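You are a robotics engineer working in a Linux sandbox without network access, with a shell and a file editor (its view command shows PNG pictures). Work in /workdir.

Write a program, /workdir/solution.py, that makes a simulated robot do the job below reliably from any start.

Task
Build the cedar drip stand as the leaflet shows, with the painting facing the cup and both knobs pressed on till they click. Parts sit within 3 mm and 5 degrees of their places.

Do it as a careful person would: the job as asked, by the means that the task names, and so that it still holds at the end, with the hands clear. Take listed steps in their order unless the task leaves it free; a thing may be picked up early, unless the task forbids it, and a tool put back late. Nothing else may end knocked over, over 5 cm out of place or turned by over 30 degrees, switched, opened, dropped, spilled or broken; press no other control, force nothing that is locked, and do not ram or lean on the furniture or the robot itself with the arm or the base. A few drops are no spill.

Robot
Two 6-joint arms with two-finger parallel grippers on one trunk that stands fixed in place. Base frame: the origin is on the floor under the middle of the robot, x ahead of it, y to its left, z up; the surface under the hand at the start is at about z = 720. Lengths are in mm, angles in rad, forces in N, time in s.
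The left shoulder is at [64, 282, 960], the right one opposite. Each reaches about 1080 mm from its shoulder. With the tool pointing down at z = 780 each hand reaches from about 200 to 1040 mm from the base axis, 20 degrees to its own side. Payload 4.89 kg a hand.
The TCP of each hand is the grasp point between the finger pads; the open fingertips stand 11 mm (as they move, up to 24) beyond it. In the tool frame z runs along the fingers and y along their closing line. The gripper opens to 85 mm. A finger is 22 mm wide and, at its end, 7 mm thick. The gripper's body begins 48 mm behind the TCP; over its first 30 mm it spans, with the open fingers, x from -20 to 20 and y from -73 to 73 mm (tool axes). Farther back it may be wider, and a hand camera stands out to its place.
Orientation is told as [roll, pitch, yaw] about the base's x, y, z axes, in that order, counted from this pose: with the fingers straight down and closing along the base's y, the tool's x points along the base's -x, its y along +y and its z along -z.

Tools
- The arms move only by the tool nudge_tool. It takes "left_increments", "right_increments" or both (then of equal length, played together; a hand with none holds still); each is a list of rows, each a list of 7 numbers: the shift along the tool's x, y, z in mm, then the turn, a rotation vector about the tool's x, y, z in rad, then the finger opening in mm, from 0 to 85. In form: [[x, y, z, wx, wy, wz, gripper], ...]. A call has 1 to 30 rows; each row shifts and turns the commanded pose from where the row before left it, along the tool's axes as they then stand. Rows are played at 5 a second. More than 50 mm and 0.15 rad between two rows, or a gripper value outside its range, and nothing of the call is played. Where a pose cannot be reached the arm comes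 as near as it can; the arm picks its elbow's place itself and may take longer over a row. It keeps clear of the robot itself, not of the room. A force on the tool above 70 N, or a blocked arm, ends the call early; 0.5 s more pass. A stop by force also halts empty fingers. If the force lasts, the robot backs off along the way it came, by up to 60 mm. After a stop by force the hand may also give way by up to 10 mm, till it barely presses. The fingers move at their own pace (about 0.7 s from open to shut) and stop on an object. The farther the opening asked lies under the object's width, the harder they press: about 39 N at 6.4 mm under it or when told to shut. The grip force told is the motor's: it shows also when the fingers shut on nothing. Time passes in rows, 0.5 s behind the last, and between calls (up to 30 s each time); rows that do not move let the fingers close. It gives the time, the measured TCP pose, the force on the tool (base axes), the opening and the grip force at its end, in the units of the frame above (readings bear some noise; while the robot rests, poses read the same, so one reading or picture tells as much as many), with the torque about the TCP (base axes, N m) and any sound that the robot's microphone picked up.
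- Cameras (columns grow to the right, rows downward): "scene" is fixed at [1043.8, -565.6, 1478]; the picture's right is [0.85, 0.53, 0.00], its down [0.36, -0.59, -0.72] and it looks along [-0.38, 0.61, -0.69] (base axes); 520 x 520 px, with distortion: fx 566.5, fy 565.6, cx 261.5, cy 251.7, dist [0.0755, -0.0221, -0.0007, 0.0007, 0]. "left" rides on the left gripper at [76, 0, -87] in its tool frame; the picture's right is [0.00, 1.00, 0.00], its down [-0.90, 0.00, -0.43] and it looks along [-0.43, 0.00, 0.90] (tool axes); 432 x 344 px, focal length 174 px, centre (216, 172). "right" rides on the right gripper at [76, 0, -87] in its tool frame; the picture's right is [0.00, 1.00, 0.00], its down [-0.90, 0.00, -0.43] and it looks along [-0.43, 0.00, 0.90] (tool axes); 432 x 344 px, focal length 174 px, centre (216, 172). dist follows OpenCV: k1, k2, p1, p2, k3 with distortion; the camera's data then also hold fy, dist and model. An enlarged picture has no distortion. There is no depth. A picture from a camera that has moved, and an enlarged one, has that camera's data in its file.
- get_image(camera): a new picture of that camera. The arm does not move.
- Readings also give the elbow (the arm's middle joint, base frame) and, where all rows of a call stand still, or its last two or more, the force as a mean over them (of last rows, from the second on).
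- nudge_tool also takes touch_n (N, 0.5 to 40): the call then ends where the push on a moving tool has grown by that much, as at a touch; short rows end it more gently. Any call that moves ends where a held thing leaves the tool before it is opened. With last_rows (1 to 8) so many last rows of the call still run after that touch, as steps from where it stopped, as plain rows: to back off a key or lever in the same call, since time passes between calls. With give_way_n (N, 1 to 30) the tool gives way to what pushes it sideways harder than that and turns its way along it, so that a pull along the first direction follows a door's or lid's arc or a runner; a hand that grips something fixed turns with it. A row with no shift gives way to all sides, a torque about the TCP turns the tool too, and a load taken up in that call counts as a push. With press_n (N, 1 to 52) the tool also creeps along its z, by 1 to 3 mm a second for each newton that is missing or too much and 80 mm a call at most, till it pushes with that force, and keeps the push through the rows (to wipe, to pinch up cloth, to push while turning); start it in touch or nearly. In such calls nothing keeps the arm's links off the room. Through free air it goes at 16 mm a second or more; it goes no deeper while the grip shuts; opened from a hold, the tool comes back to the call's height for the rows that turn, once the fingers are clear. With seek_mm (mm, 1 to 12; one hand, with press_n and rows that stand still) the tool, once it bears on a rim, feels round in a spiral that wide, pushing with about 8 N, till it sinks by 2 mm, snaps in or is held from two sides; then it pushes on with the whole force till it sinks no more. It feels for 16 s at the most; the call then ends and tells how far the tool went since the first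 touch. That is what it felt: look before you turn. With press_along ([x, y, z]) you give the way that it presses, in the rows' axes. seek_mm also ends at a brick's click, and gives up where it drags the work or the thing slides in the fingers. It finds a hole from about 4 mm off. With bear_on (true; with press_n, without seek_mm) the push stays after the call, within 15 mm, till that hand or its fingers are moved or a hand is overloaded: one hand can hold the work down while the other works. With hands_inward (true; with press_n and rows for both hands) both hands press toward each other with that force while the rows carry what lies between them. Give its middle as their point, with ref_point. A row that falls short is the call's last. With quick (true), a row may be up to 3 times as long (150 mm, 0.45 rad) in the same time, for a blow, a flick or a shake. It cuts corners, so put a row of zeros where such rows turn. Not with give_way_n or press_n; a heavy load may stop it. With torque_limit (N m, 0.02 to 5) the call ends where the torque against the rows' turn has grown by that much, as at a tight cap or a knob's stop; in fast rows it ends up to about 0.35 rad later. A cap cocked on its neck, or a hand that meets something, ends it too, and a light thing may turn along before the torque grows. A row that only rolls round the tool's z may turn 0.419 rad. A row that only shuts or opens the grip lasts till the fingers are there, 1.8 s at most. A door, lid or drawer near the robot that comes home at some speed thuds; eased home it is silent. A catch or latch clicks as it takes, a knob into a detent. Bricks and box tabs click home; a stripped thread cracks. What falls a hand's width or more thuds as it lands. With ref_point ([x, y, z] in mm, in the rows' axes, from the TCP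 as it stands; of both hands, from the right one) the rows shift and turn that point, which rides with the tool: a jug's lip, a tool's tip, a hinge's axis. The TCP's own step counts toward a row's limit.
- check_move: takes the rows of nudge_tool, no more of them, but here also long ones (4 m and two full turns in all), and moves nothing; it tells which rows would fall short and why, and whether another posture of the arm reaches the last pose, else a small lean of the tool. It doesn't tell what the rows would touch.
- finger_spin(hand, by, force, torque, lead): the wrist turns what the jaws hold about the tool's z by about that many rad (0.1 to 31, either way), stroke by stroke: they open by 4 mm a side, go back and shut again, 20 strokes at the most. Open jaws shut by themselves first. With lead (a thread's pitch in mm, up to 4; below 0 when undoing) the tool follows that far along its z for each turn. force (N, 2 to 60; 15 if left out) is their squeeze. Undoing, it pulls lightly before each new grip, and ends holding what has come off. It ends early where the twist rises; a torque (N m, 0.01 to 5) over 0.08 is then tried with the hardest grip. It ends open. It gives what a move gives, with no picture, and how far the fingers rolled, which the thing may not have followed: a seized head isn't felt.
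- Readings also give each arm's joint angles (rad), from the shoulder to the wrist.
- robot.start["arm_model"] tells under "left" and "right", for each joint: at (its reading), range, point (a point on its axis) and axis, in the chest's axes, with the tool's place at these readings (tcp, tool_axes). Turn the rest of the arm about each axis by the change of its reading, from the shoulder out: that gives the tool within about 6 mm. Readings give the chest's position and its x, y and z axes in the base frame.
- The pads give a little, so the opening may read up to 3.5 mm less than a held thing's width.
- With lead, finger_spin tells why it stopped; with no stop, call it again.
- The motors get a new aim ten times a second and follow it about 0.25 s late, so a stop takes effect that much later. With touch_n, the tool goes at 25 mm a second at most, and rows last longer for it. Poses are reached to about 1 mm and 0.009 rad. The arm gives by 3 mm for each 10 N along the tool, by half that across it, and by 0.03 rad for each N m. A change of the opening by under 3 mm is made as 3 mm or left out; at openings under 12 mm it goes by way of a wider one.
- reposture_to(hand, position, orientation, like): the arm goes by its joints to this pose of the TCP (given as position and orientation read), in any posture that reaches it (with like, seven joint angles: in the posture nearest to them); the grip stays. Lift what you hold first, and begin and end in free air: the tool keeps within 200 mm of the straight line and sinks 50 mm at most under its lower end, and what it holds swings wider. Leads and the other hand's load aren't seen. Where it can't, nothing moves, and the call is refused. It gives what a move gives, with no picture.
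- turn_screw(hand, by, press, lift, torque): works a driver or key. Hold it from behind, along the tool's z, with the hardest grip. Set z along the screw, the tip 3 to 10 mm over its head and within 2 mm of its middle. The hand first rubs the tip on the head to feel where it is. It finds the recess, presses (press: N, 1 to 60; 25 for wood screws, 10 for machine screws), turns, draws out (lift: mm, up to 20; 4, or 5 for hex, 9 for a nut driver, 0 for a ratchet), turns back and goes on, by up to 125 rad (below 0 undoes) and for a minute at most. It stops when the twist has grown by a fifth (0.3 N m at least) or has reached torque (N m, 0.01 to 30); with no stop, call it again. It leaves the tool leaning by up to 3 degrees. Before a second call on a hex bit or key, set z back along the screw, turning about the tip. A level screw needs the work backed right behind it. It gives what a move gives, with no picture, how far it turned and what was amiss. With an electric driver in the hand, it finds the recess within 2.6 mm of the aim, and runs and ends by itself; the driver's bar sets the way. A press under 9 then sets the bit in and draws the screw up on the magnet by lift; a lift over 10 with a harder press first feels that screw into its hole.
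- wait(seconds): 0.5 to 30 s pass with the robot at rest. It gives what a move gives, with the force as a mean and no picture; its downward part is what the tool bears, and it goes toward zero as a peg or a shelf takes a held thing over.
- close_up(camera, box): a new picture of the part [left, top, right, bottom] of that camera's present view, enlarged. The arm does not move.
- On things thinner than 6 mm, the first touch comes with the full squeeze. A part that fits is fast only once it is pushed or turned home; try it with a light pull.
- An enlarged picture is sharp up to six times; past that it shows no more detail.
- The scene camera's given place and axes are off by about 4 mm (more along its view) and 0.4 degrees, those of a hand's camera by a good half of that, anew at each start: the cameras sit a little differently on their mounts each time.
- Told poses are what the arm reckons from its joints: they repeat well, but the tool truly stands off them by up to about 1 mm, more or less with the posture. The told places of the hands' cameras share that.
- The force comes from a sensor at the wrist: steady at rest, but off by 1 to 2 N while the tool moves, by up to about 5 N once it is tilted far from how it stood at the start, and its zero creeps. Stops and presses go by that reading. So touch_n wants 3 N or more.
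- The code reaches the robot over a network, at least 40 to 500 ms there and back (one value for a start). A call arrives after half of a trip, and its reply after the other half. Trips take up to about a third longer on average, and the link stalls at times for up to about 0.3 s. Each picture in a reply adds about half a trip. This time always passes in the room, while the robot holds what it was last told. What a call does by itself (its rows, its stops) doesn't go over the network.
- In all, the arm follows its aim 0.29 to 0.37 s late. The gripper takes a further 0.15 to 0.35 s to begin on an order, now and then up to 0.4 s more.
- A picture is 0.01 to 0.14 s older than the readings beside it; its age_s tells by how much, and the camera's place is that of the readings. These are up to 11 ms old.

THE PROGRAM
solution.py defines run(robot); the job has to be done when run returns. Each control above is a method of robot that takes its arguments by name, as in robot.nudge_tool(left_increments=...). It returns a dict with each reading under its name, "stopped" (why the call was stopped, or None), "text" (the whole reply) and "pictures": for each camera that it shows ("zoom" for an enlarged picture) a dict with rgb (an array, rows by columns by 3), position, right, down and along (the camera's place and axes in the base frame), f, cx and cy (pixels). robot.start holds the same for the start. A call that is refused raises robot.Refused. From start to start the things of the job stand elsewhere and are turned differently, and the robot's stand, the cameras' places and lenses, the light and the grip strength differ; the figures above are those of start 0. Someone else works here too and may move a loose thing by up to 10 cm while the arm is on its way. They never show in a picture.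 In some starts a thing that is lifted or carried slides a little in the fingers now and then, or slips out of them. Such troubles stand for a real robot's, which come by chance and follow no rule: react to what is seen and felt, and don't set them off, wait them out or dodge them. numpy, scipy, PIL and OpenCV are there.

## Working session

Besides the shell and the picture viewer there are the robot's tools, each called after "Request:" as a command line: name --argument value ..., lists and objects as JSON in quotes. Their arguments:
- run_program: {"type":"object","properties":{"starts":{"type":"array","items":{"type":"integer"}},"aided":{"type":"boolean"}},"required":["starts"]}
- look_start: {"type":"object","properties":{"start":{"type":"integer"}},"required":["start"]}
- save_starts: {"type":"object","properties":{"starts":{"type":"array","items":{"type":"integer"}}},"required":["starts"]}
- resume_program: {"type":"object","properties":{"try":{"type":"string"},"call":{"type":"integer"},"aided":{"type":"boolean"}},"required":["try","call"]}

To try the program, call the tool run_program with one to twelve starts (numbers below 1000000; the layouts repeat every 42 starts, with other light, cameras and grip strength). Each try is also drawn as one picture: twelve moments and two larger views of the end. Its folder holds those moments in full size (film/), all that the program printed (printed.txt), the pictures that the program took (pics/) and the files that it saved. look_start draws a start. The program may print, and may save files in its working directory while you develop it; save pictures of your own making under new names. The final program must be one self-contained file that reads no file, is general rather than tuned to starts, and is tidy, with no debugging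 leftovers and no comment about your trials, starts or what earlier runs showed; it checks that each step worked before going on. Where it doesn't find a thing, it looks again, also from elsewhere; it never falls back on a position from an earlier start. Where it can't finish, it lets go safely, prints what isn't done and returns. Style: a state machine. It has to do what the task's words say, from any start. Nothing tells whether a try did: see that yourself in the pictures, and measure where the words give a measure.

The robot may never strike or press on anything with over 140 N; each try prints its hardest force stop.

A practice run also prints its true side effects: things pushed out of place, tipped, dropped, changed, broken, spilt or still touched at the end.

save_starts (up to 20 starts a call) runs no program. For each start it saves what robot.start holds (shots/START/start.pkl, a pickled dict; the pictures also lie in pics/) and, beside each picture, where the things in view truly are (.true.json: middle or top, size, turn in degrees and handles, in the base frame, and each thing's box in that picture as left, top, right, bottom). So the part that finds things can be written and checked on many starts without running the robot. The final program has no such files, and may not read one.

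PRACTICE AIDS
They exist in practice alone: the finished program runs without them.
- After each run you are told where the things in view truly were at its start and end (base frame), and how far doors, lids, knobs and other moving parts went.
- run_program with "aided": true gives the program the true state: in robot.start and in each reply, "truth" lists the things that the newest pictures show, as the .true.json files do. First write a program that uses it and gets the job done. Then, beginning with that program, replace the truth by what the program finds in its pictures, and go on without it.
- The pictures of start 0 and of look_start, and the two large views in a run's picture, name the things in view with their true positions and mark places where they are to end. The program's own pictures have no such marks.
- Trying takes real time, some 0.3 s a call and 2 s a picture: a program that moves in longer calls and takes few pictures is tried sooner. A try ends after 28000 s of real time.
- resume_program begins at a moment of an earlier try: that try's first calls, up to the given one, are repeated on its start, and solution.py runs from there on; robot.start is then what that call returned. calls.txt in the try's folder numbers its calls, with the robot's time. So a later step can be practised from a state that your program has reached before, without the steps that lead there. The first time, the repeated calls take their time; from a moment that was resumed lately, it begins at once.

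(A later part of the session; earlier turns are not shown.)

```bash
cd /workdir && cat src/60_bench.py
```

```text
# ---------------------------------------------------------------- planning

APPROACH, STANDOFF = 55.0, 35.0
SHOULDER = np.eye(6)[1]
NO_LOAD = np.zeros((0, 4))


class Route:
    """The search for a free way of an arm, with its load, from where it is to a set of joints."""

    ROW = vec(0.05, 0.05, 0.06, 0.11, 0.11, 0.12)

    def __init__(self, arm, end, obstacles, load):
        self.arm, self.start, self.end = arm, arm.joints, end
        self.around = max(arm.opening, arm.grip), obstacles, load
        self.ends = [(arm.kinematics.chain(q)[0][:3, 3], arm.room(q, *self.around)) for q in (self.start, end)]

    def clear(self, q, margin):
        """Whether the arm keeps the margin here; near a tight end of the way it needs less."""
        point = self.arm.kinematics.chain(q)[0][:3, 3]
        needed = min(margin, *(room - 1.5 + 0.15 * np.linalg.norm(point - end) for end, room in self.ends))
        return point[0] > 300 and self.arm.room(q, *self.around) > needed

    def leg(self, a, b, density=1):
        return np.linspace(a, b, density * (int((abs(b - a) / self.ROW).max()) + 1) + 1)[1:]

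    def free(self, a, b, margin):
        return all(self.clear(q, margin) for q in RANDOM.permutation(self.leg(a, b, 2)))

    def rows(self, stations):
        """The joints row by row, with a halt at each corner."""
        return [q for a, b in zip(stations, stations[1:]) for q in (*self.leg(a, b), b)][:-1]

    def plain(self, margins):
        """Straight there, or with the arm lifted on the way; None where neither is free."""
        lifts = [(a, b) for lift in (0.02, 0.06, 0.13, 0.23, 0.36, 0.5)
                 for a, b in ((lift, lift / 8), (lift / 8, lift), (lift, lift))]
        ways = [[]] + [[self.start + a * SHOULDER, self.end + b * SHOULDER] for a, b in lifts]
        for margin, vias in itertools.product(margins, ways):
            stations = [self.start, *vias, self.end]
            if all(self.free(a, b, margin) for a, b in zip(stations, stations[1:])):
                return self.rows(stations)
        return None

    def winding(self, margin=10.0):
        """The shortest free way through stations that are strewn at random, or None."""
        kinematics, nodes = self.arm.kinematics, [self.start, self.end]
        for share, spread in zip(RANDOM.uniform(-0.5, 1.5, 300).clip(0, 1), RANDOM.uniform(0.3, 4.0, 300)):
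            q = self.start + share * (self.end - self.start) + spread * (RANDOM.normal(size=6) * self.ROW + 0.1 * SHOULDER)
            if kinematics.joints(kinematics.chain(q)[0]) is not None and self.clear(q, margin):
                nodes.append(q)
        lengths, known = np.linalg.norm((np.array(nodes)[:, None] - nodes) / self.ROW, axis=2) ** 1.15 + 4, set()
        for _ in range(500):
            before, way = csgraph.dijkstra(lengths, indices=1, return_predecessors=True)[1], [0]
            while way[-1] != 1 and before[way[-1]] >= 0:
                way.append(before[way[-1]])
            legs = sorted(set(zip(way, way[1:])) - known)
            blocked = next((leg for leg in legs if not self.free(nodes[leg[0]], nodes[leg[1]], margin) or known.add(leg)), None)
            if blocked is None:
                return self.rows([nodes[i] for i in way]) or None
            lengths[blocked] = lengths[blocked[::-1]] = 0
        return None


class Plan:
    """Which arm takes a part, by which grasp, and the pose in which it sets the part down.

    `mating` tells that the goal is in the stand, `final` that the part stays there.
    """

    def __init__(self, arm, grasp, goal, cost, mating):
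        self.arm, self.grasp, self.goal, self.cost = arm, grasp, goal, cost
        self.mating, self.final = mating, True


class Bench:
    """What stands on the table, and how the arms can get about among it."""

    def __init__(self, arms):
        self.arms = arms
        self.parts = leaflet_steps()
        self.base = self.parts[0]
        self.fixtures, self.bounds = Solids(), Solids.box((150, 1500), (-1200, 1200), (TABLE - 100, TABLE))
        self.middle, self.trays, self.bare_wood, self.site = None, [], None, None

    def furnish(self, trays):
        """Put in the two trays and what stands by them: rails, slot, holder and leaflet."""
        right, left = self.trays = sorted(trays, key=lambda T: T[1, 3])
        self.middle = raised(blend(right, left, 0.5), -TRAY_HEIGHT)
        self.fixtures = (TRAY.solids.placed(right) + TRAY.solids.placed(left)
                         + Solids.box((-47, -37), (-107, 7), (0, 8), right)
                         + Solids.box((62, 72), (-107, 7), (0, 8), right)
                         + Solids.box((-101, -19), (61, 79), (0, 10), right)
                         + Solids.box((10, 130), (-60, -52), (0, 12), left)
                         + Solids.box((10, 130), (52, 60), (0, 12), left)
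                         + Solids.box((-136, -44), (-111, -19), (0, HOLDER_HEIGHT), left)
                         + LEAFLET.solids.placed(self.middle @ at(-155, 0, 0)))
        self.bounds += Solids.box((-400, 700), (560, 1200), (0, 200), self.middle)
        self.bounds += Solids.box((-100, 700), (620, 1200), (0, 390), self.middle)

    def other(self, arm):
        return self.arms[1 - self.arms.index(arm)]

    def things(self, without=()):
        return sum((p.solids() for p in self.parts if p.T is not None and p not in without), self.fixtures)

    def obstacles(self, arm, without=(), parked=False):
        other = self.other(arm)
        theirs = other.solids_at(other.park, FULL_OPEN) if parked else other.solids()
        return self.bounds + self.things(without) + theirs.grown(25.0)

    def subject(self, part):
        return Subject(part.kind.shape, part.T, self.things([part]))

    def stand(self, without=None):
        """The cedar pieces that are built in so far, as one subject in the base's frame."""
        shape = Shape("cedar", 4.0)
        pieces = [p for p in self.parts if p.done and p.kind.colour == "cedar" and p is not without]
        for part in pieces:
            shape.join(part.kind.shape, part.seat)
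        return Subject(shape, self.base.T, self.things(pieces))

    def move_stand(self, T):
        for part in self.parts:
            if part.done:
                part.T = T @ part.seat

    def twins(self, part):
        return [p for p in self.parts if p.kind is part.kind and p is not part and not p.done]

    def seats(self, part):
        if part is self.base:
            return [self.site]
        return [(self.base.T if self.base.done else self.site) @ part.seat @ at(0, 0, 0, spin) for spin in part.kind.spins]

    def nearly_seated(self, part):
        """Whether the part has come to lie in its seat, as far as a first look can tell."""
        distance, degrees = min((gap(part.T, seat) for seat in self.seats(part)), key=sum)
        return distance < 7 and degrees < 12 and self.base.done

    def lift(self, part, T):
        """How far a part has to go straight up from T; more where it sticks in the stand."""
        seats = [self.base.T @ p.seat for p in self.parts[1:] if p.kind is part.kind and self.base.done]
        inside = [S[2, 3] - T[2, 3] + part.kind.entry + 25 for S in seats if np.hypot(*(S - T)[:2, 3]) < 15]
        return max([part.kind.lift] + inside)

    def picks(self, part, T):
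        """The (arm, grasp, cost) by which the part can be taken from T, the better grasps first."""
        obstacles, lift = [self.obstacles(arm, [part], parked=True) for arm in self.arms], self.lift(part, T)
        for grasp, (arm, around) in itertools.product(part.kind.grasps, zip(self.arms, obstacles)):
            G = T @ grasp.T
            if G[2, 2] > 0.05:
                continue
            cost = arm.ease([G, backed(G, APPROACH / 2), backed(G, APPROACH)], grasp.opening, around)
            hand = moved_balls(grasp.T, arm.balls_at(grasp.width)[1])
            if cost < np.inf and part.kind.shape.solids.room(hand) > -3.2:
                cost = max(cost, arm.ease([G, raised(G, lift / 2), raised(G, lift)], grasp.width, around))
                if cost < np.inf:
                    yield arm, grasp, grasp.cost + cost

    def placing(self, arm, grasp, P, height, obstacles):
        """The cost of coming down to the tool pose P from this height, letting go and backing off."""
        cost = arm.ease([P, backed(P, APPROACH / 2), backed(P, APPROACH)], grasp.opening, obstacles)
        if cost < np.inf:
            way_down = [raised(P, h) for h in np.linspace(height, 0, 2 + int(height / 30))]
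            cost = max(cost, arm.ease(way_down, grasp.width, obstacles))
        return cost + max(P[2, 2] + 0.6, 0)

    def plan(self, part, picks, goals, mating, enough=0.3):
        """The cheapest way found to bring the part to one of the goals, or None."""
        height = part.kind.entry + STANDOFF if mating else part.kind.lift
        obstacles = {arm: self.obstacles(arm, [part], parked=True) for arm in self.arms}
        best, known = Plan(None, None, None, np.inf, mating), {}
        for arm, grasp, cost in picks:
            if grasp.cost + enough > best.cost:
                break
            for goal in goals:
                P = goal @ grasp.T
                key = arm, (np.round(P * (50, 50, 50, 1)) + 0.0).tobytes()
                if key not in known:
                    known[key] = self.placing(arm, grasp, P, height, obstacles[arm])
                if cost + known[key] < best.cost:
                    best = Plan(arm, grasp, goal, cost + known[key], mating)
        return best if best.arm else None

    def direct(self, part, T, enough=0.3):
        """A plan that takes the part from T straight to its seat."""
        return self.plan(part, self.picks(part, T), self.seats(part), part is not self.base, enough)

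    def direct_or_twin(self, part, enough=0.3):
        """A direct plan, if need be after the part has changed roles with one of its kind."""
        def swap(twin):
            if part.kind.round:
                part.seat, twin.seat = twin.seat, part.seat
            else:
                part.T, twin.T = twin.T, part.T

        plan = self.direct(part, part.T, enough)
        for twin in self.twins(part):
            if not plan and twin.T is not None:
                swap(twin)
                plan = self.direct(part, part.T, enough)
                if not plan:
                    swap(twin)
        return plan

    def small_parts(self):
        return [part for part in self.parts if part.kind.round and part.T is not None and not part.done]

    def stand_space(self):
        return Solids.box((-85, 85), (-70, 70), (-20, 200), self.base.T if self.base.done else self.site)

    def on_the_site(self):
        """A small part that lies where the stand is to be built, or too near to be taken afterwards."""
        for part in [] if self.base.done else self.small_parts():
            if self.stand_space().distances(apply(part.T, part.kind.middle[None])).min() < 70:
                return part
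        return None

    def hindrance(self, part):
        """A small part without which this one could be built in."""
        for other in self.small_parts():
            if other is not part and gap(other.T, part.T)[0] < 250:
                T, other.T = other.T, None
                plan = self.direct(part, part.T, 0.6) or self.indirect(part)
                other.T = T
                if plan:
                    return other
        return None

    def free_spots(self, part):
        """Bare places on the table and the trays, away from the stand, the roomiest first."""
        flat = GRID[::6, ::6].reshape(-1, 2)
        level = np.where(self.bare_wood[::6, ::6].ravel() > 0.8, TABLE, np.nan)
        for tray in self.trays:
            edge = (abs(apply(inv(tray), np.insert(flat, 2, 0, 1))[:, :2]) - (155, 120)).max(1)
            level = np.where(edge < -45, TABLE + TRAY_HEIGHT, np.where(edge < 45, np.nan, level))
        spots = np.column_stack([flat, level])[np.isfinite(level)]
        away = (self.things([part]) + self.bounds + self.stand_space().grown(30)).distances(spots + EZ * 45)
        away = np.where(abs(away - 45) < 0.5, np.inf, away).min(0)
        reach = np.min([np.hypot(*(spots - arm.kinematics.foot)[:, :2].T) for arm in self.arms], 0)
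        worth = np.minimum(away, 130) - 0.3 * abs(reach - 620) - 0.04 * np.hypot(*(spots - part.T[:3, 3])[:, :2].T)
        chosen = []
        for i in np.argsort(-worth):
            if away[i] > 50 and all(np.linalg.norm(spots[i] - spot) > 80 for spot in chosen):
                chosen.append(spots[i])
        return chosen[:14]

    def stops(self, part, on_table=True):
        """Where the part can be set down to be taken anew, as (alike poses, mating)."""
        kind = part.kind
        if kind is KINDS["post"]:
            for twin in self.twins(part):
                yield self.seats(twin), True
        for spot, rest in itertools.product(self.free_spots(part) if on_table and kind is not KINDS["panel"] else [], kind.rests):
            centred = shifted(rest, -apply(rest, kind.middle) * (1, 1, 0))
            poses = [at(*spot, yaw) @ centred for yaw in range(0, 360, 15)]
            if kind.round and tilt_of(rest) < 1:
                yield poses, False
                continue
            around = self.things([part])
            for T in poses[::2]:
                if around.room(moved_balls(raised(T, 3), kind.balls)) > 2:
                    yield [T], False

    def indirect(self, part, picks=None, on_table=True):
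        """The first leg of a way by which the part is set down and taken anew, or None."""
        picks = picks or list(self.picks(part, part.T))
        for goals, mating in self.stops(part, on_table) if picks else []:
            first = self.plan(part, picks, goals, mating, 0.6)
            second = first and self.direct(part, part.kind.levelled(first.goal), 0.6)
            if second:
                first.final, first.cost = False, first.cost + second.cost + 1.0
                return first
        return None

    def sites(self):
        """Poses for the base between the trays, its front away from the right arm, the handiest first."""
        toward = self.middle[:3, 3] - self.arms[1].kinematics.foot
        handy = np.degrees(np.arctan2(toward[1], toward[0])) + 188 - yaw_of(self.middle)
        for swing, space in sorted(itertools.product(range(-40, 41, 8), (16, 44)), key=lambda o: abs(o[0]) + o[1] / 2):
            yaw = handy + swing
            depth = 85 * abs(np.cos(rad(yaw))) + 70 * abs(np.sin(rad(yaw)))
            yield self.middle @ at(depth + space - 155, 0, BASE_HEIGHT, yaw)

    def rehearse(self, site, limit):
        """The cost of building the stand at this site, as far as it stays under the limit."""
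        saved = [(part.T, part.done) for part in self.parts]
        lining = moved_balls(site, self.base.kind.balls)
        total = sum(1.0 for part in self.small_parts() if part.solids().room(lining) < 55)
        self.base.T, self.base.done = site, True
        for part in self.parts[1:]:
            if part.T is not None and part.kind is not KINDS["knob"] and total < limit:
                plan = self.direct_or_twin(part, 0.6) or self.indirect(part, on_table=False)
                total += plan.cost if plan else 3.0 if part.kind.round else 6.0
            part.T, part.done = site @ part.seat, True
        for part, (T, done) in zip(self.parts, saved):
            part.T, part.done = T, done
        return total

    def choose_site(self):
        """Settle where the stand is built, and which post goes first and into which mortise."""
        first, second = (part for part in self.parts if part.kind is KINDS["post"])
        options = itertools.product(self.sites(), itertools.permutations((first.seat, second.seat)),
                                    itertools.permutations((first.T, second.T)))
        best, chosen = np.inf, None
        for option in options:
            site, (first.seat, second.seat), (first.T, second.T) = option
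            cost = self.rehearse(site, best)
            if cost < best:
                best, chosen = cost - 0.2, option
        self.site, (first.seat, second.seat), (first.T, second.T) = chosen

    def travel(self, arm, ends, load=NO_LOAD, margins=(30.0, 14.0), keep_off=Solids()):
        """Bring an arm to the first of these sets of joints to which there is a free way."""
        obstacles = self.obstacles(arm) + keep_off
        routes = [Route(arm, q, obstacles, load) for q in ends if q is not None]
        ways = itertools.chain((route.plain(margins) for route in routes), (route.winding() for route in routes))
        joints = next(filter(None, ways), None)
        if joints is None:
            raise Setback(f"the {arm.name} arm finds no free way")
        if abs(joints[-1] - arm.joints).max() > 0.004:
            stopped = arm.play([arm.kinematics.chain(q)[0] for q in joints], step=49.0, angle=0.145)["stopped"]
            if stopped:
                raise Setback(f"the {arm.name} arm was stopped on its way: {stopped}")

    def go(self, arm, T, opening=None, *how):
        """Travel to a pose; the fingers are first set to the opening, where there is room for that."""
        if opening is not None and arm.room(arm.joints, opening, self.obstacles(arm)) < 5:
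            self.park(arm)
        if opening is not None:
            arm.set_fingers(opening)
        self.travel(arm, [arm.kinematics.joints(T, 0.0)], *how)
        if gap(arm.T, T)[0] > 8 and (arm.play([T], step=20.0)["stopped"] or gap(arm.T, T)[0] > 8):
            raise Setback(f"the {arm.name} arm falls short of its aim")

    def park(self, arm):
        self.travel(arm, [arm.park])
```

```bash
cd /workdir && cat src/70_lookout.py
```

```text
# ---------------------------------------------------------------- looking

WAYS = np.array([about(EZ, azimuth) @ about(EY, -height) @ EX
                 for azimuth in range(0, 360, 20) for height in (18, 32, 46, 60, 74)])
ROUND_AXES = [EZ, -EZ] + [about(EZ, yaw) @ about(EY, tilt) @ EZ
                          for tilt, step in ((86, 24), (45, 45), (130, 45)) for yaw in range(0, 360, step)]


class Sight:
    """A piece of the scene, given by points around it, and the subjects to be seen in it."""

    def __init__(self, points, border, subjects):
        self.points, self.border, self.subjects = points, border, subjects
        self.centre = (points.min(0) + points.max(0)) / 2
        self.radius = np.linalg.norm(points - self.centre, axis=1).max() + border
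        self.distance = max(185.0, 2.2 * self.radius + 20)
        self.seen = [[s.visible(self.centre + self.distance * way, self.centre, self.radius) for s in subjects]
                     for way in WAYS]
        self.plenty = 0.75 * np.max([[len(points) for points in row] for row in self.seen], 0) + 1

    def worth(self, eye, counts, taken):
        """From 0 to 1, what a view from the eye adds to those already taken."""
        value = np.sqrt(np.minimum(np.array(counts) / self.plenty, 1).prod())
        for view in taken:
            value *= ramp(np.linalg.norm(np.cross(unit(eye - self.centre), unit(view.eye - self.centre))), 0.25, 0.85)
        return value

    def worth_of(self, view, taken):
        counts = [view.shows(s.visible(view.eye, self.centre, self.radius)).sum() for s in self.subjects]
        return self.worth(view.eye, counts, taken)


class Lookout:
    """Takes the hands' cameras about, and finds and measures things with them."""

    def __init__(self, bench):
        self.bench, self.overview, self.table = bench, [], None
        self.fresh, self.shift, self.liking = False, np.zeros(3), np.ones(len(WAYS))

    def vary(self):
        """Look from other places than before."""
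        self.shift, self.liking = RANDOM.uniform(-1, 1, 3) * (50, 60, 0), RANDOM.uniform(0.55, 1, len(WAYS))

    def picture(self, arm, sight=None):
        view = arm.picture(sight.points, sight.border) if sight else arm.picture()
        view.screens = view.screens + self.bench.other(arm).solids()
        return view

    def survey(self, arms):
        """Wide pictures of the whole table from above."""
        self.overview, self.fresh = [], True
        for arm in arms:
            self.bench.park(arm)
            arm.set_fingers(FULL_OPEN)
        for arm in arms:
            side, views = np.sign(arm.kinematics.foot[1]), []
            for x, y, lean in ((570, 420, -6), (800, 330, -8), (740, 60, -5)):
                T = pose(about(EY, -lean) @ DOWN, vec(x, y * side, 1075) + self.shift)
                q = arm.kinematics.joints(T)
                if q is not None and arm.room(q, FULL_OPEN, self.bench.obstacles(arm)) > 10:
                    self.bench.travel(arm, [q])
                    if not arm.calibrated:
                        arm.calibrate()
                    views.append(self.picture(arm))
            cast = colour_cast(views) if views else np.zeros(2)
            arm.tint = arm.tint + cast
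            for view in views:
                view.balance(cast)
            self.overview += views
            self.bench.park(arm)

    def find_fixtures(self):
        """Find the trays and the collecting cup; tells whether that worked."""
        bench, views = self.bench, self.overview
        field = np.maximum(level_map(views, "grey", TABLE + TRAY_HEIGHT), level_map(views, "cedar", TABLE + 30))
        pair = TRAY.solids.placed(at(0, 245, 0)) + TRAY.solids.placed(at(0, -245, 0))
        best = None
        for _, T in footprints(field, pair, at(0, 0, TABLE + TRAY_HEIGHT), range(-15, 16, 3), True, 4):
            fits = [fit(TRAY, T @ at(0, y, 0), views, (14, 14, 1), (0.2, 0.2, 3)) for y in (-245, 245)]
            if not best or sum(f.share for f in fits) > sum(f.share for f in best):
                best = fits
        if not best or not all(f.good for f in best):
            return False
        bench.furnish([at(*f.T[:2, 3], TABLE + TRAY_HEIGHT, yaw_of(f.T)) for f in best])
        away = bench.fixtures.distances(np.insert(CELLS, 2, TABLE + 5, 1)).min(0).reshape(GRID.shape[:2])
        self.table = (abs(GRID - bench.middle[:2, 3] - (22, 8)) < (378, 540)).all(-1)
        bench.bare_wood = ndimage.uniform_filter(level_map(views, "wood", TABLE) * self.table, 25)
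        field = level_map(views, "grey", TABLE + 48) * (away > 20)
        for _, T in footprints(field, BOWL.solids, at(0, 0, TABLE), [0], self.table, 4):
            found = fit(BOWL, T, views, (16, 16, 2), 0.5)
            if found.good:
                bench.fixtures += BOWL.solids.placed(found.T).grown(4)
        return True

    def spots_of(self, kind, others):
        """(Score, pose) for the places where the wide pictures show a round part's colour and size."""
        found, radius = [], kind.corners[:, 0].max()
        decks = [part for part in self.bench.parts if part.done and part.kind.deck is not None]
        for floor, weight in [(TABLE + 2, 1.0)] + [(part.T[2, 3] + part.kind.deck, 0.6) for part in decks]:
            field = level_map(self.overview, kind.colour, floor + radius, others.grown(-2))
            region = self.table
            if weight < 1:
                region = self.bench.stand_space().distances(np.insert(CELLS, 2, floor, 1)).reshape(field.shape) < 0
            found += [(weight * score, pose(p=vec(*place, floor + radius) - kind.middle))
                      for score, place in blobs(field, radius, 4 * round(0.36 * radius + 1), region, 12)]
        return found

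    def traces_of(self, kind, others, lies, count):
        """(Score, pose) for the places where the wide pictures show a part's colour and outline."""
        found = []
        for T in lies:
            heights = apply(T, kind.corners)[:, 2]
            level = heights.max() - 4 if np.ptp(heights) < 45 else heights.mean()
            field = level_map(self.overview, kind.colour, level, others.grown(-2)) * self.table
            traces = footprints(field, kind.shape.solids, T, range(0, 360, 8), self.table, 40)
            found += [pair for pair in traces if others.room(moved_balls(pair[1], kind.balls[::3])) > -22][:count]
        return found

    def level_traces(self, kind, others):
        lies = [kind.grounded(rest[:3, :3], TABLE + height) for rest in kind.rests for height in (4, 18)]
        return sorted(self.traces_of(kind, others, lies, 14), key=lambda pair: -pair[0])[:14]

    def leaning_traces(self, kind, others):
        lies = [kind.grounded(about(axis, tilt) @ rest[:3, :3], TABLE + 4)
                for rest in kind.rests for axis in (EX, EY) for tilt in (22, -45, 68)]
        return self.traces_of(kind, others, lies, 4)

    def find_stand(self):
        """Find the stand anew in the wide pictures, whole or by its base alone."""
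        bench, stand = self.bench, self.bench.stand()
        found = bench.subject(bench.base).fit(self.overview, (4, 4, 1), (0.3, 0.3, 2), np.zeros(3))
        if found.share < 0.5:
            loose = bench.things([part for part in bench.parts if part.done])
            traces = self.level_traces(bench.base.kind, loose)
            starts = [at(*T[:2, 3], stand.T[2, 3], yaw_of(T) + flip) for _, T in traces for flip in (0, 180)]
            found = max((Subject(shape, stand.T, loose).fit(self.overview, (10, 10, 1), (0.3, 0.3, 5), np.zeros(3),
                                                            [stand.T] + starts)
                         for shape in (stand.shape, BASE)), key=Fit.worth)
        if not found.good:
            raise Setback("the stand is not found")
        if max(gap(found.T, stand.T)) > 4:
            bench.move_stand(at(*found.T[:2, 3], stand.T[2, 3], yaw_of(found.T)))

    def strike_off(self, views, shift):
        """Count as not built in, and return, the parts that these views ought to show and do not."""
        parts = [part for part in self.bench.parts[1:] if part.done and part.kind.colour == "cedar"]
        fits = [self.bench.subject(part).fit(views, shift, 0.5, part.kind.middle) for part in parts]
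        gone = [part for part, found in zip(parts, fits) if found.count > 50 and found.share < 0.27]
        for part in gone:
            part.done = False
        return gone

    def place_parts(self, parts):
        """Note where the wide pictures suggest that these parts lie."""
        for part in parts:
            part.T = None if part.kind.round else part.T
        for part in sorted(parts, key=lambda p: p.kind.round):
            part.T = next(iter(self.guesses(part)), None)

    def guesses(self, part, thorough=False):
        """Poses in which the part may lie, by the wide pictures, the likeliest first."""
        bench, kind = self.bench, part.kind
        others = bench.things([part])
        taken = sum((p.solids() for p in bench.parts if p.T is not None and p is not part), bench.bounds)

        def rated(found):
            found = [pair for pair in found if taken.distances(apply(pair[1], kind.middle[None])).min() > 1]
            if kind.round:
                return found
            fits = [(score, fit(kind.shape, T, self.overview, 8.0, 6.0, others, kind.middle)) for score, T in found]
            return [(score / 4 + f.share * ramp(f.count, -400, 500), f.T) for score, f in fits if f.share > 0.25]

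        found = [(0.8, bench.trays[tray] @ T) for tray, T in kind.stores]
        found += [] if part.T is None else [(1.0, part.T)]
        found = rated(found + ([(0.3, bench.seats(part)[0])] if part.grasped else []))
        if kind.round:
            found += rated(self.spots_of(kind, others))
        for traces in () if kind.round else (self.level_traces, self.leaning_traces):
            if thorough or all(score < 0.7 for score, _ in found):
                found += rated(traces(kind, others))
        poses = []
        for _, T in sorted(found, key=lambda pair: -pair[0]):
            if all(np.linalg.norm(apply(T, kind.middle) - apply(P, kind.middle)) > 22 for P in poses):
                poses.append(T)
        return poses[:4]

    def viewpoints(self, arm, sight, taken, elevation, keep_off):
        """Joints from which the arm's camera adds to the views taken, the best first."""
        other, obstacles = self.bench.other(arm).solids(), self.bench.obstacles(arm) + keep_off
        liking = self.liking * np.exp(-((np.degrees(np.arcsin(WAYS[:, 2])) - elevation) / 55) ** 2)

        def worth(i, scale, seen):
            eye = sight.centre + scale * sight.distance * WAYS[i]
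            seen = seen or [s.visible(eye, sight.centre, sight.radius) for s in sight.subjects]
            return liking[i] * sight.worth(eye, [(~other.hide(eye, points)).sum() for points in seen], taken) + 1e-6

        costs = -np.log([worth(i, 1.0, seen) for i, seen in enumerate(sight.seen)])
        found = [(3.0, None)]
        for i, scale in itertools.product(np.argsort(costs), (1.0, 1.3, 1.7)):
            least, options = found[:3][-1][0] - 0.6 * np.log(scale) - costs[i], []
            for roll, above in itertools.product(range(0, 360, 30), (16, 28)) if least > 0 else ():
                R = frame(-WAYS[i], -EZ) @ about(EZ, roll) @ about(EX, -above)
                q = arm.kinematics.joints(pose(R, sight.centre + scale * sight.distance * WAYS[i]) @ inv(arm.mount), 12)
                if q is not None:
                    options.append((0.1 * abs(q - arm.joints).max() + above / 300, q))
            for cost, q in sorted(options, key=lambda option: option[0]):
                if cost < least and arm.room(q, arm.opening, obstacles) > 18:
                    found.append((cost + 0.6 * np.log(scale) - np.log(worth(i, scale, None)), q))
                    found.sort(key=lambda option: option[0])
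                    break
        return [q for cost, q in found[:3] if cost < 3.0]

    def two_views(self, sight, movers, elevation, keep_off=Solids(), anew=False):
        """Pictures of the sight from two sides, from where the cameras are if that will do."""
        views = []
        for arm in [] if anew else self.bench.arms:
            if np.linalg.norm(arm.T[:3, 3] - sight.centre) < 1.8 * sight.distance and arm.sees(sight.centre):
                view = self.picture(arm, sight)
                if sight.worth_of(view, views) > 0.45:
                    views.append(view)
        for arm in movers:
            while len(views) < 2:
                places = self.viewpoints(arm, sight, views, elevation, keep_off)
                if not places:
                    break
                self.bench.travel(arm, places, keep_off=keep_off)
                views.append(self.picture(arm, sight))
        if not views:
            raise Setback("no camera finds a place to look from")
        return views

    def examine(self, part, guess):
        """Look at a part closely from two sides; tells whether it is there, and notes its pose."""
        bench, kind = self.bench, part.kind
        part.T, middle = guess, apply(guess, kind.middle)
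        arms = sorted(bench.arms, key=lambda arm: np.linalg.norm(middle - arm.kinematics.foot))
        bench.park(arms[1])
        subject = bench.subject(part)
        views = self.two_views(Sight(apply(guess, kind.corners), 16.0, [subject]), arms, 52.0)
        if kind.round:
            turns = [guess[:3, :3]] + [frame(axis, vec(0.1, 0.2, 1)) for axis in ROUND_AXES]
            centres = middle, thickest(views, kind.colour, middle)
            starts = [pose(R, centre - R @ kind.middle) for R in turns for centre in centres]
            found = subject.fit(views, kind.middle[2] / 5 + 2, (14, 14, 0.1), kind.middle, starts)
        else:
            found = subject.fit(views, 9.0, 7.0, kind.middle, [guess @ twin for twin in kind.twins])
        part.T = kind.levelled(found.T) if found.good else None
        return part.T is not None

    def anchor(self, views, centre, shift, without=None):
        """Set each view right by the stand that it shows; returns those for which that worked."""
        bench, stand = self.bench, self.bench.stand(without)
        pivot = apply(inv(stand.T), centre)
        fits = [stand.fit([view], (shift, shift, 0.5), (0.25, 0.25, shift / 3), pivot) for view in views]
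        kept = [(view, found) for view, found in zip(views, fits) if found.good]
        if kept:
            surest = max((found for _, found in kept), key=Fit.worth).T
            T = at(0, 0, stand.T[2, 3], yaw_of(surest))
            bench.move_stand(shifted(T, (apply(surest, pivot) - apply(T, pivot)) * (1, 1, 0)))
        for view, found in kept:
            view.T = bench.base.T @ inv(found.T) @ view.T
        return [view for view, _ in kept]
```

```bash
cd /workdir && cat src/80_builder.py
```

```text
# ---------------------------------------------------------------- the job

MOST_SETBACKS, MOST_GRASPS = 8, 8
PROBES = [np.zeros(3)] * 2 + [about(EZ, 144 * k) @ EX * 2.2 for k in range(5)]
LEAN = 22.0


class Builder:
    """The state machine. Each state is a method that returns the next state, or None at the end.

    part    the part at hand
    plan    how it is being moved; `seat` is the plan's goal in the stand's frame
    hold    its pose in the tool's frame, while it is held; `source` is where it was taken from
    escape  a pose to which the working hand can retreat in a straight line, while it is among things
    """

    def __init__(self, robot):
        readings = dict(robot.start)
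        self.troubles = Setback, robot.Refused
        self.bench = Bench([Arm(robot, name, readings) for name in HANDS])
        self.lookout = Lookout(self.bench)
        self.part = self.plan = self.seat = self.hold = self.source = self.escape = None
        self.setbacks = self.misses = self.probes = self.inspections = 0

    def run(self):
        state = self.start
        while state:
            try:
                state = state()
            except self.troubles as trouble:
                print(f"setback with the {self.part.name if self.part else 'bench'}: {trouble}")
                self.setbacks += 1
                state = self.recover if self.setbacks <= MOST_SETBACKS else self.give_up

    # ---- helpers

    @property
    def arm(self):
        return self.plan.arm

    @property
    def due(self):
        return next((part for part in self.bench.parts if not part.done), None)

    @property
    def goal(self):
        return self.bench.base.T @ self.seat if self.plan.mating else self.plan.goal

    @property
    def standoff(self):
        """The height from which the held part comes down to its goal."""
        kind = self.part.kind
        return kind.entry + STANDOFF if self.plan.mating else self.bench.lift(self.part, self.goal)

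    @property
    def short(self):
        """How far the held part is above its goal."""
        return (self.arm.T @ self.hold)[2, 3] - self.goal[2, 3]

    @property
    def clicked(self):
        """Whether a click was heard since the part was taken."""
        return any(arm.heard_click for arm in self.bench.arms)

    def adopt(self, plan):
        self.plan = plan
        self.seat = inv(self.bench.base.T) @ plan.goal if plan.mating else None

    def tool_goal(self, height=0.0):
        """The tool's pose that brings the held part this far above its goal."""
        return raised(self.goal @ inv(self.hold), height)

    def present_pick(self):
        grasp = self.plan.grasp
        return [(self.arm, Grasp(inv(self.hold), grasp.width, 0.0, (grasp.opening - grasp.width) / 2), 0.0)]

    def check_hold(self):
        if not self.arm.grips:
            raise Setback("it has slipped out of the fingers")

    def glide(self, T, touch=5.0, step=2.5):
        """Go straight to T slowly; tells whether something was touched on the way."""
        return bool(self.arm.play([T], step=step, touch_n=touch)["stopped"])

    def way_ahead(self):
        """The room that the working arm needs to set its part down and back off."""
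        arm, P = self.arm, self.tool_goal()
        poses = [raised(P, h) for h in np.linspace(0, self.standoff, 3)] + [backed(P, APPROACH)]
        joints = [arm.kinematics.joints(T, 0.0) for T in poses]
        return sum((arm.solids_at(q, self.plan.grasp.opening) for q in joints if q is not None), Solids()).grown(15.0)

    def fit_in_fingers(self, views, spread):
        """Fit the held part, which may have slid between the pads and turned about the line through them."""
        kind, grip = self.part.kind, inv(self.hold)
        axes, spin = grip[:3, :3], vec(1, 1, 0.01 if kind.round else 1)[:, None]
        subject = self.bench.subject(self.part)
        starts = [self.arm.T @ pose(about(EY, angle * spread)) @ self.hold for angle in (0, -12, 12)]
        near = subject.fit(views, 3.0, spin * axes * 2.0, grip[:3, 3])
        far = subject.fit(views, axes * (9, 4, 9) * spread, spin * axes * (3, 9, 5) * spread, grip[:3, 3], starts)
        return far if far.worth() > near.worth() + 0.04 * near.count else near

    def glance_at_hold(self):
        """See by the hand's own camera how the part lies in the fingers."""
        part, arm = self.part, self.arm
        part.T = arm.T @ self.hold
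        view = self.lookout.picture(arm, Sight(apply(part.T, part.kind.corners), 20.0, [self.bench.subject(part)]))
        found = self.fit_in_fingers([view], 0.6)
        if found.good:
            self.hold = inv(arm.T) @ found.T

    def measure_hold(self, rough):
        """See the held part and the stand in the same pictures, and so where the one is to the other."""
        bench, part, arm, kind = self.bench, self.part, self.arm, self.part.kind
        part.T = arm.T @ self.hold
        points = np.vstack([apply(part.T, kind.corners if rough else kind.joint),
                            apply(raised(self.goal, kind.entry - 12), kind.joint)])
        sight = Sight(points, 18.0 if rough else 12.0, [bench.subject(part), bench.stand()])
        views = self.lookout.two_views(sight, [bench.other(arm)], 35.0, self.way_ahead())
        views = self.lookout.anchor(views, sight.centre, 6.0 if rough else 2.0)
        self.check_hold()
        if not views:
            raise Setback("the stand is not where it was")
        if self.lookout.strike_off(views, 1.5):
            raise Setback(f"the {self.due.name} has left its place")
        found = None
        if not rough:
            found = bench.subject(part).fit(views, 2.0, (1, 1, 0.01 if kind.round else 1), kind.joint.mean(0))
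        if not found or not found.good:
            found = self.fit_in_fingers(views, 1.0)
        if not found.good:
            raise Setback("it is not made out in the fingers")
        self.hold, part.T = inv(arm.T) @ found.T, found.T

    def misfit(self, part, views, proud=0.0):
        """How far a part is off its seat in these views, in tolerances, and its fit."""
        kind, part.T = part.kind, self.bench.base.T @ part.seat
        found = self.bench.subject(part).fit(views, (4, 4, 4 + proud / 2), (3, 3, 0.01 if kind.round else 3), kind.middle)
        sunk = raised(found.T, -np.clip(found.T[2, 3] - part.T[2, 3], 0, proud))
        distance, degrees = gap(*(T @ pose(p=kind.middle) for T in (sunk, part.T)))
        return max(distance / 2.5, degrees / (8.0 if proud else 4.0)), found

    def sits(self, part, proud=0.0):
        """Whether the part is seen in its seat, or up to `proud` above; in doubt it is looked at from elsewhere."""
        bench = self.bench
        for attempt in range(3):
            part.T = bench.base.T @ part.seat
            sight = Sight(apply(part.T, part.kind.corners), 16.0, [bench.subject(part), bench.stand(part)])
            views = self.lookout.two_views(sight, [bench.other(self.arm), self.arm], 40.0, anew=attempt > 0)
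            views = self.lookout.anchor(views, sight.centre, 5.0, part)
            offset, found = self.misfit(part, views, proud)
            print(f"DEV sits {part.name} {offset:.2f} {found.share:.2f}", (inv(part.T) @ found.T)[:3, 3].round(1))
            if found.good:
                part.T = found.T
                if offset < 1:
                    self.lookout.strike_off(views, 1.5)
                    return True
            self.lookout.vary()
        return False

    # ---- states

    def start(self):
        """Look over the table and choose where the stand is to be built."""
        bench, lookout = self.bench, self.lookout
        for arm in bench.arms:
            arm.play([raised(arm.aim, max(1070 - arm.aim[2, 3], 0))], FULL_OPEN)
        lookout.survey(bench.arms)
        if not lookout.find_fixtures():
            raise Setback("the trays are not found")
        lookout.place_parts(bench.parts)
        bench.choose_site()
        return self.next_step

    def next_step(self):
        self.part = self.bench.on_the_site() or self.due
        return self.locate if self.part else self.inspect

    def locate(self):
        """Find the part: where it was last seen, else wherever new wide pictures suggest."""
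        part, lookout = self.part, self.lookout
        if part.T is not None and lookout.examine(part, part.T):
            return self.choose_way
        if not lookout.fresh:
            lookout.survey(self.bench.arms)
        if any(lookout.examine(part, guess) for guess in lookout.guesses(part, thorough=True)):
            return self.choose_way
        raise Setback("it is not found")

    def choose_way(self):
        """Straight to its seat, else by a stop on the way; a part that is not due is only put aside."""
        bench, part, seen = self.bench, self.part, self.part.T
        if part.grasped > part.excused and bench.nearly_seated(part):
            part.excused = part.grasped
            return self.press if part.kind is KINDS["knob"] else self.check
        if part.grasped >= MOST_GRASPS:
            return self.give_up
        plan = (part is self.due and bench.direct_or_twin(part)) or bench.indirect(part)
        if plan:
            self.adopt(plan)
            return self.grasp if part.T is seen else self.locate
        hindrance = bench.hindrance(part) if part is self.due else None
        if not hindrance:
            raise Setback("no grasp is found for it")
        self.part = hindrance
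        return self.locate

    def grasp(self):
        bench, part, arm, grasp = self.bench, self.part, self.arm, self.plan.grasp
        G = part.T @ grasp.T
        self.lookout.fresh, self.misses = False, 0
        arm.heard_click = bench.other(arm).heard_click = False
        bench.park(bench.other(arm))
        bench.go(arm, backed(G, APPROACH), grasp.opening)
        subject = bench.subject(part)
        view = self.lookout.picture(arm, Sight(apply(part.T, part.kind.corners), 12.0, [subject]))
        found = subject.fit([view], 2.0, 1.0, part.kind.middle)
        self.source, self.escape = part.T, arm.aim
        if found.count > 40 and (not found.good or gap(found.T @ grasp.T, G)[0] > 4):
            raise Setback("it is no longer where it was")
        part.grasped += 1
        if part is bench.base:
            if not self.glide(raised(G, -8), 3.0) or abs(arm.T[2, 3] - G[2, 3] + 4) > 3:
                raise Setback("the fingers do not meet its top face")
            arm.play([raised(arm.aim, arm.T[2, 3] + 3.5 - arm.aim[2, 3])])
        elif self.glide(G, step=4.0) and gap(arm.T, G)[0] > 3:
            raise Setback("the fingers meet something on their way to it")
        arm.set_fingers(grasp.width - 9)
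        if abs(arm.opening - grasp.width + 1) > 4:
            raise Setback("the fingers do not shut on it as they should")
        self.hold, self.escape = inv(grasp.T), raised(arm.aim, bench.lift(part, self.source))
        arm.play([self.escape], step=12.0)
        self.check_hold()
        self.glance_at_hold()
        return self.carry

    def carry(self):
        bench, part, arm = self.bench, self.part, self.arm
        part.T, self.escape, self.probes = None, None, 0
        bench.go(arm, self.tool_goal(self.standoff), None, moved_balls(self.hold, part.kind.balls),
                 (5.0,) if part is bench.base else (30.0, 14.0))
        self.check_hold()
        self.escape = arm.aim
        return self.align if self.plan.mating else self.set_down

    def set_down(self):
        self.glance_at_hold()
        if self.part.kind is KINDS["panel"]:
            slide = self.hold @ self.plan.grasp.T
            self.hold = pose(turn(turn_of(slide[:3, :3]) * EY), slide[:3, 3] * (1, 0, 1)) @ inv(self.plan.grasp.T)
        for probe in PROBES[1:]:
            self.glide(shifted(self.tool_goal(self.standoff), probe / 2), step=6.0)
            self.glide(shifted(self.tool_goal(-6), probe / 2), 4.0)
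            self.check_hold()
            if self.short < 6:
                return self.release
        raise Setback("something is in the way where it is to be set down")

    def align(self):
        """Bring the held part true over its seat, by sight."""
        bench, part = self.bench, self.part
        self.measure_hold(rough=True)
        if max(gap(inv(self.hold), self.plan.grasp.T)) > 5:
            goals = [self.goal @ at(0, 0, 0, spin) for spin in sorted(part.kind.spins, key=lambda a: abs(wrap(a)))]
            plan = bench.plan(part, self.present_pick(), goals, True, 0.0)
            if not plan:
                raise Setback("it has slid too far in the fingers")
            plan.final = self.plan.final
            self.adopt(plan)
            return self.carry
        self.arm.play([self.tool_goal(self.standoff)], step=20.0)
        self.escape = self.arm.aim
        if self.glide(self.tool_goal(part.kind.entry + 8), step=4.0):
            self.check_hold()
            raise Setback("it meets something above its seat")
        self.measure_hold(rough=False)
        return self.insert

    def lean_in(self, aside):
        """Lead the panel into the grooves: leaning, its lower edge finds them; then it is set upright."""
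        bench, arm = self.bench, self.arm

        def leaning(side, share, across, height):
            edge = pose(about(EX, -side * share * LEAN), vec(0, side * across, POST_LENGTH + height) + aside)
            return self.goal @ edge @ at(0, -3 * side, 0) @ inv(self.hold)

        bench.park(bench.other(arm))
        around = bench.obstacles(arm, [self.part])
        side = min((1, -1), key=lambda s: arm.ease([leaning(s, k, 1.2, 5) for k in (0.5, 1)], arm.opening, around))
        arm.play([leaning(side, share, 1.2, 5) for share in np.linspace(0, 1, 5)])
        arm.reach(leaning(side, 1, 1.2, 2))
        self.glide(leaning(side, 1, 1.2, -5), 3.0, 1.0)
        depth = apply(inv(self.goal) @ arm.T @ self.hold, (0, 3 * side, 0))[2] - POST_LENGTH
        arm.play([leaning(side, 1 - t, 4.5 + 0.9 * t, depth + 0.6 - 2.5 * t) for t in np.linspace(0, 1, 12)],
                 step=4.0, touch_n=5.0)
        self.glide(leaning(side, 0, 5, -10), step=2.0)
        if self.short < POST_LENGTH - 7:
            self.glide(leaning(side, 0, 3, -30), step=3.0)

    def insert(self):
        """Lower the part into its seat; where it stands on the rim, lift it, look again and try beside."""
        arm, kind = self.arm, self.part.kind
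        inside = kind.entry - 2.0
        home = 4.0 if kind is KINDS["knob"] else min(inside, 1.8)
        if kind is KINDS["panel"]:
            self.lean_in(PROBES[self.probes] * 0.6)
        else:
            arm.reach(shifted(self.tool_goal(kind.entry + 2), PROBES[self.probes]))
        for touch in (6.0, 10.0, 15.0):
            self.check_hold()
            self.glide(raised(arm.aim, arm.T[2, 3] - arm.aim[2, 3] - self.short - 5), touch)
            print(f"DEV short {self.short:.1f}")
            if not home < self.short < inside:
                break
        self.check_hold()
        if self.short < min(inside, 6.0):
            return self.release
        self.probes += 1
        if self.probes == len(PROBES):
            raise Setback("it does not go into its seat")
        arm.play([raised(arm.aim, kind.entry + 8 - self.short), self.tool_goal(kind.entry + 8)], step=6.0)
        self.measure_hold(rough=False)
        return self.insert

    def release(self):
        arm, part = self.arm, self.part
        part.T, self.hold, self.escape = arm.T @ self.hold, None, backed(arm.aim, APPROACH)
        arm.set_fingers(self.plan.grasp.opening)
        arm.play([self.escape], step=12.0)
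        self.escape = None
        if not self.plan.final:
            return self.next_step
        return self.press if part.kind is KINDS["knob"] else self.check

    def press(self):
        """Push the knob down with the shut fingertips, harder and harder, till it clicks."""
        bench, part = self.bench, self.part
        if not self.sits(part, proud=7.0):
            raise Setback("it is not on its pin")
        ball, options = apply(part.T, (0, 0, KNOB_HEIGHT - BALL_RADIUS)), []
        obstacles = {arm: bench.obstacles(arm, [part], parked=True) for arm in bench.arms}
        for arm, tilt, azimuth, roll in itertools.product(bench.arms, (0, 10, 20, 30), range(0, 360, 45), (0, 90, 180, 270)):
            R = frame(*slanted(azimuth, tilt)) @ about(EZ, roll)
            T = pose(R, ball - R[:, 2] * (BALL_RADIUS + fingertip(0)))
            cost = tilt / 15 + arm.ease([raised(T, 30), raised(T, -12)], 0.0, obstacles[arm])
            if cost < np.inf:
                options.append((cost + 0.03 * abs(arm.kinematics.joints(T) - arm.joints).max(), arm, T))
        if not options:
            raise Setback("no hand can press it")
        _, arm, T = min(options, key=lambda option: option[0])
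        self.plan.arm = arm
        bench.park(bench.other(arm))
        bench.go(arm, raised(T, 30), 0.0)
        self.escape = arm.aim
        if not self.glide(raised(T, -8), 4.0):
            raise Setback("the fingertips do not meet it")
        for force in (20.0, 35.0, 52.0, 52.0):
            arm.play([arm.aim] * 10, press_n=force, press_along=[*map(float, arm.aim[:3, :3].T @ -EZ)])
            print("DEV pressed", force, (arm.T[:3, 3] - T[:3, 3]).round(1), self.clicked)
            if self.clicked:
                break
        arm.play([self.escape], step=12.0)
        self.escape = None
        return self.check

    def check(self):
        """See whether the part sits where it should."""
        bench, part = self.bench, self.part
        if part is bench.base:
            if not self.lookout.examine(part, part.T):
                raise Setback("it is lost from sight")
            distance, degrees = gap(part.T, bench.site)
            if distance < 8 and degrees < 4 and tilt_of(part.T) < 1.5:
                part.T, part.done = at(*part.T[:2, 3], TABLE + BASE_HEIGHT, yaw_of(part.T)), True
        elif not self.sits(part):
            raise Setback("it does not sit in its place")
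        elif part.kind is KINDS["knob"] and not self.clicked and (inv(bench.base.T @ part.seat) @ part.T)[2, 3] > 1.1:
            raise Setback("it has not clicked")
        else:
            part.done = True
        if part.done:
            self.setbacks = 0
        return self.next_step

    def inspect(self):
        """Look the finished stand over once more."""
        bench = self.bench
        loose = [part for part in bench.parts if part.kind.colour != "cedar"]
        sight = Sight(apply(bench.base.T, corners((-70, 70), (-90, 30), (0, 200))), 10.0, list(map(bench.subject, loose)))
        views = self.lookout.anchor(self.lookout.two_views(sight, bench.arms, 30.0), sight.centre, 6.0)
        if not views:
            raise Setback("the stand is not where it was")
        self.lookout.strike_off(views, 1.5)
        for part in loose:
            offset, found = self.misfit(part, views)
            print(f"DEV inspect {part.name} {offset:.2f} {found.share:.2f}")
            part.done = (found.good and offset < 1) or self.sits(part)
        self.inspections += 1
        if self.due:
            return self.next_step if self.inspections < 3 else self.give_up
        return self.finish

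    def finish(self):
        for arm in self.bench.arms:
            self.bench.park(arm)
        print("the drip stand is built")
        return None

    def retreat(self):
        """Take the working hand out from among the things, with its part if it still has it."""
        if self.hold is not None and not self.arm.grips:
            self.hold, self.part.T = None, None
        if self.escape is not None:
            if self.hold is None and self.arm.grips:
                self.arm.set_fingers(self.arm.opening + 12)
            self.arm.play([self.escape], step=8.0)
            self.escape = None
        if self.hold is not None:
            self.part.T = self.arm.T @ self.hold

    def way_back(self):
        plan = Plan(self.arm, self.plan.grasp, self.source, 0.0, False)
        plan.final = False
        return plan

    def recover(self):
        """Get clear and take stock. A part that is still held is tried once more, then set down."""
        bench, lookout = self.bench, self.lookout
        self.retreat()
        lookout.vary()
        if bench.site is None:
            return self.start
        lookout.survey(bench.arms if self.hold is None else [bench.other(self.arm)])
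        if bench.base.done:
            lookout.find_stand()
            lookout.strike_off(lookout.overview, 3.0)
        if self.hold is None:
            lookout.place_parts([part for part in bench.parts if not part.done and part is not self.part])
            return self.next_step
        lookout.fresh = False
        self.misses += 1
        if self.plan.final and self.due is not self.part:
            lookout.place_parts([self.due])
            self.misses += 2
        if self.misses > 2:
            self.adopt(bench.indirect(self.part, self.present_pick()) or self.way_back())
        return self.carry

    def give_up(self):
        """Set down what is held, take the hands away and tell what is left to do."""
        with contextlib.suppress(*self.troubles):
            self.retreat()
            if self.hold is not None:
                self.adopt(self.way_back())
                with contextlib.suppress(*self.troubles):
                    self.carry()
                self.glide(raised(self.arm.aim, TABLE - self.arm.aim[2, 3]), 4.0)
                self.release()
        for arm in self.bench.arms:
            with contextlib.suppress(*self.troubles):
                self.bench.park(arm)
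        print("not done:", ", ".join(part.name for part in self.bench.parts if not part.done) or "the last look")
        return None


def run(robot):
    Builder(robot).run()
```

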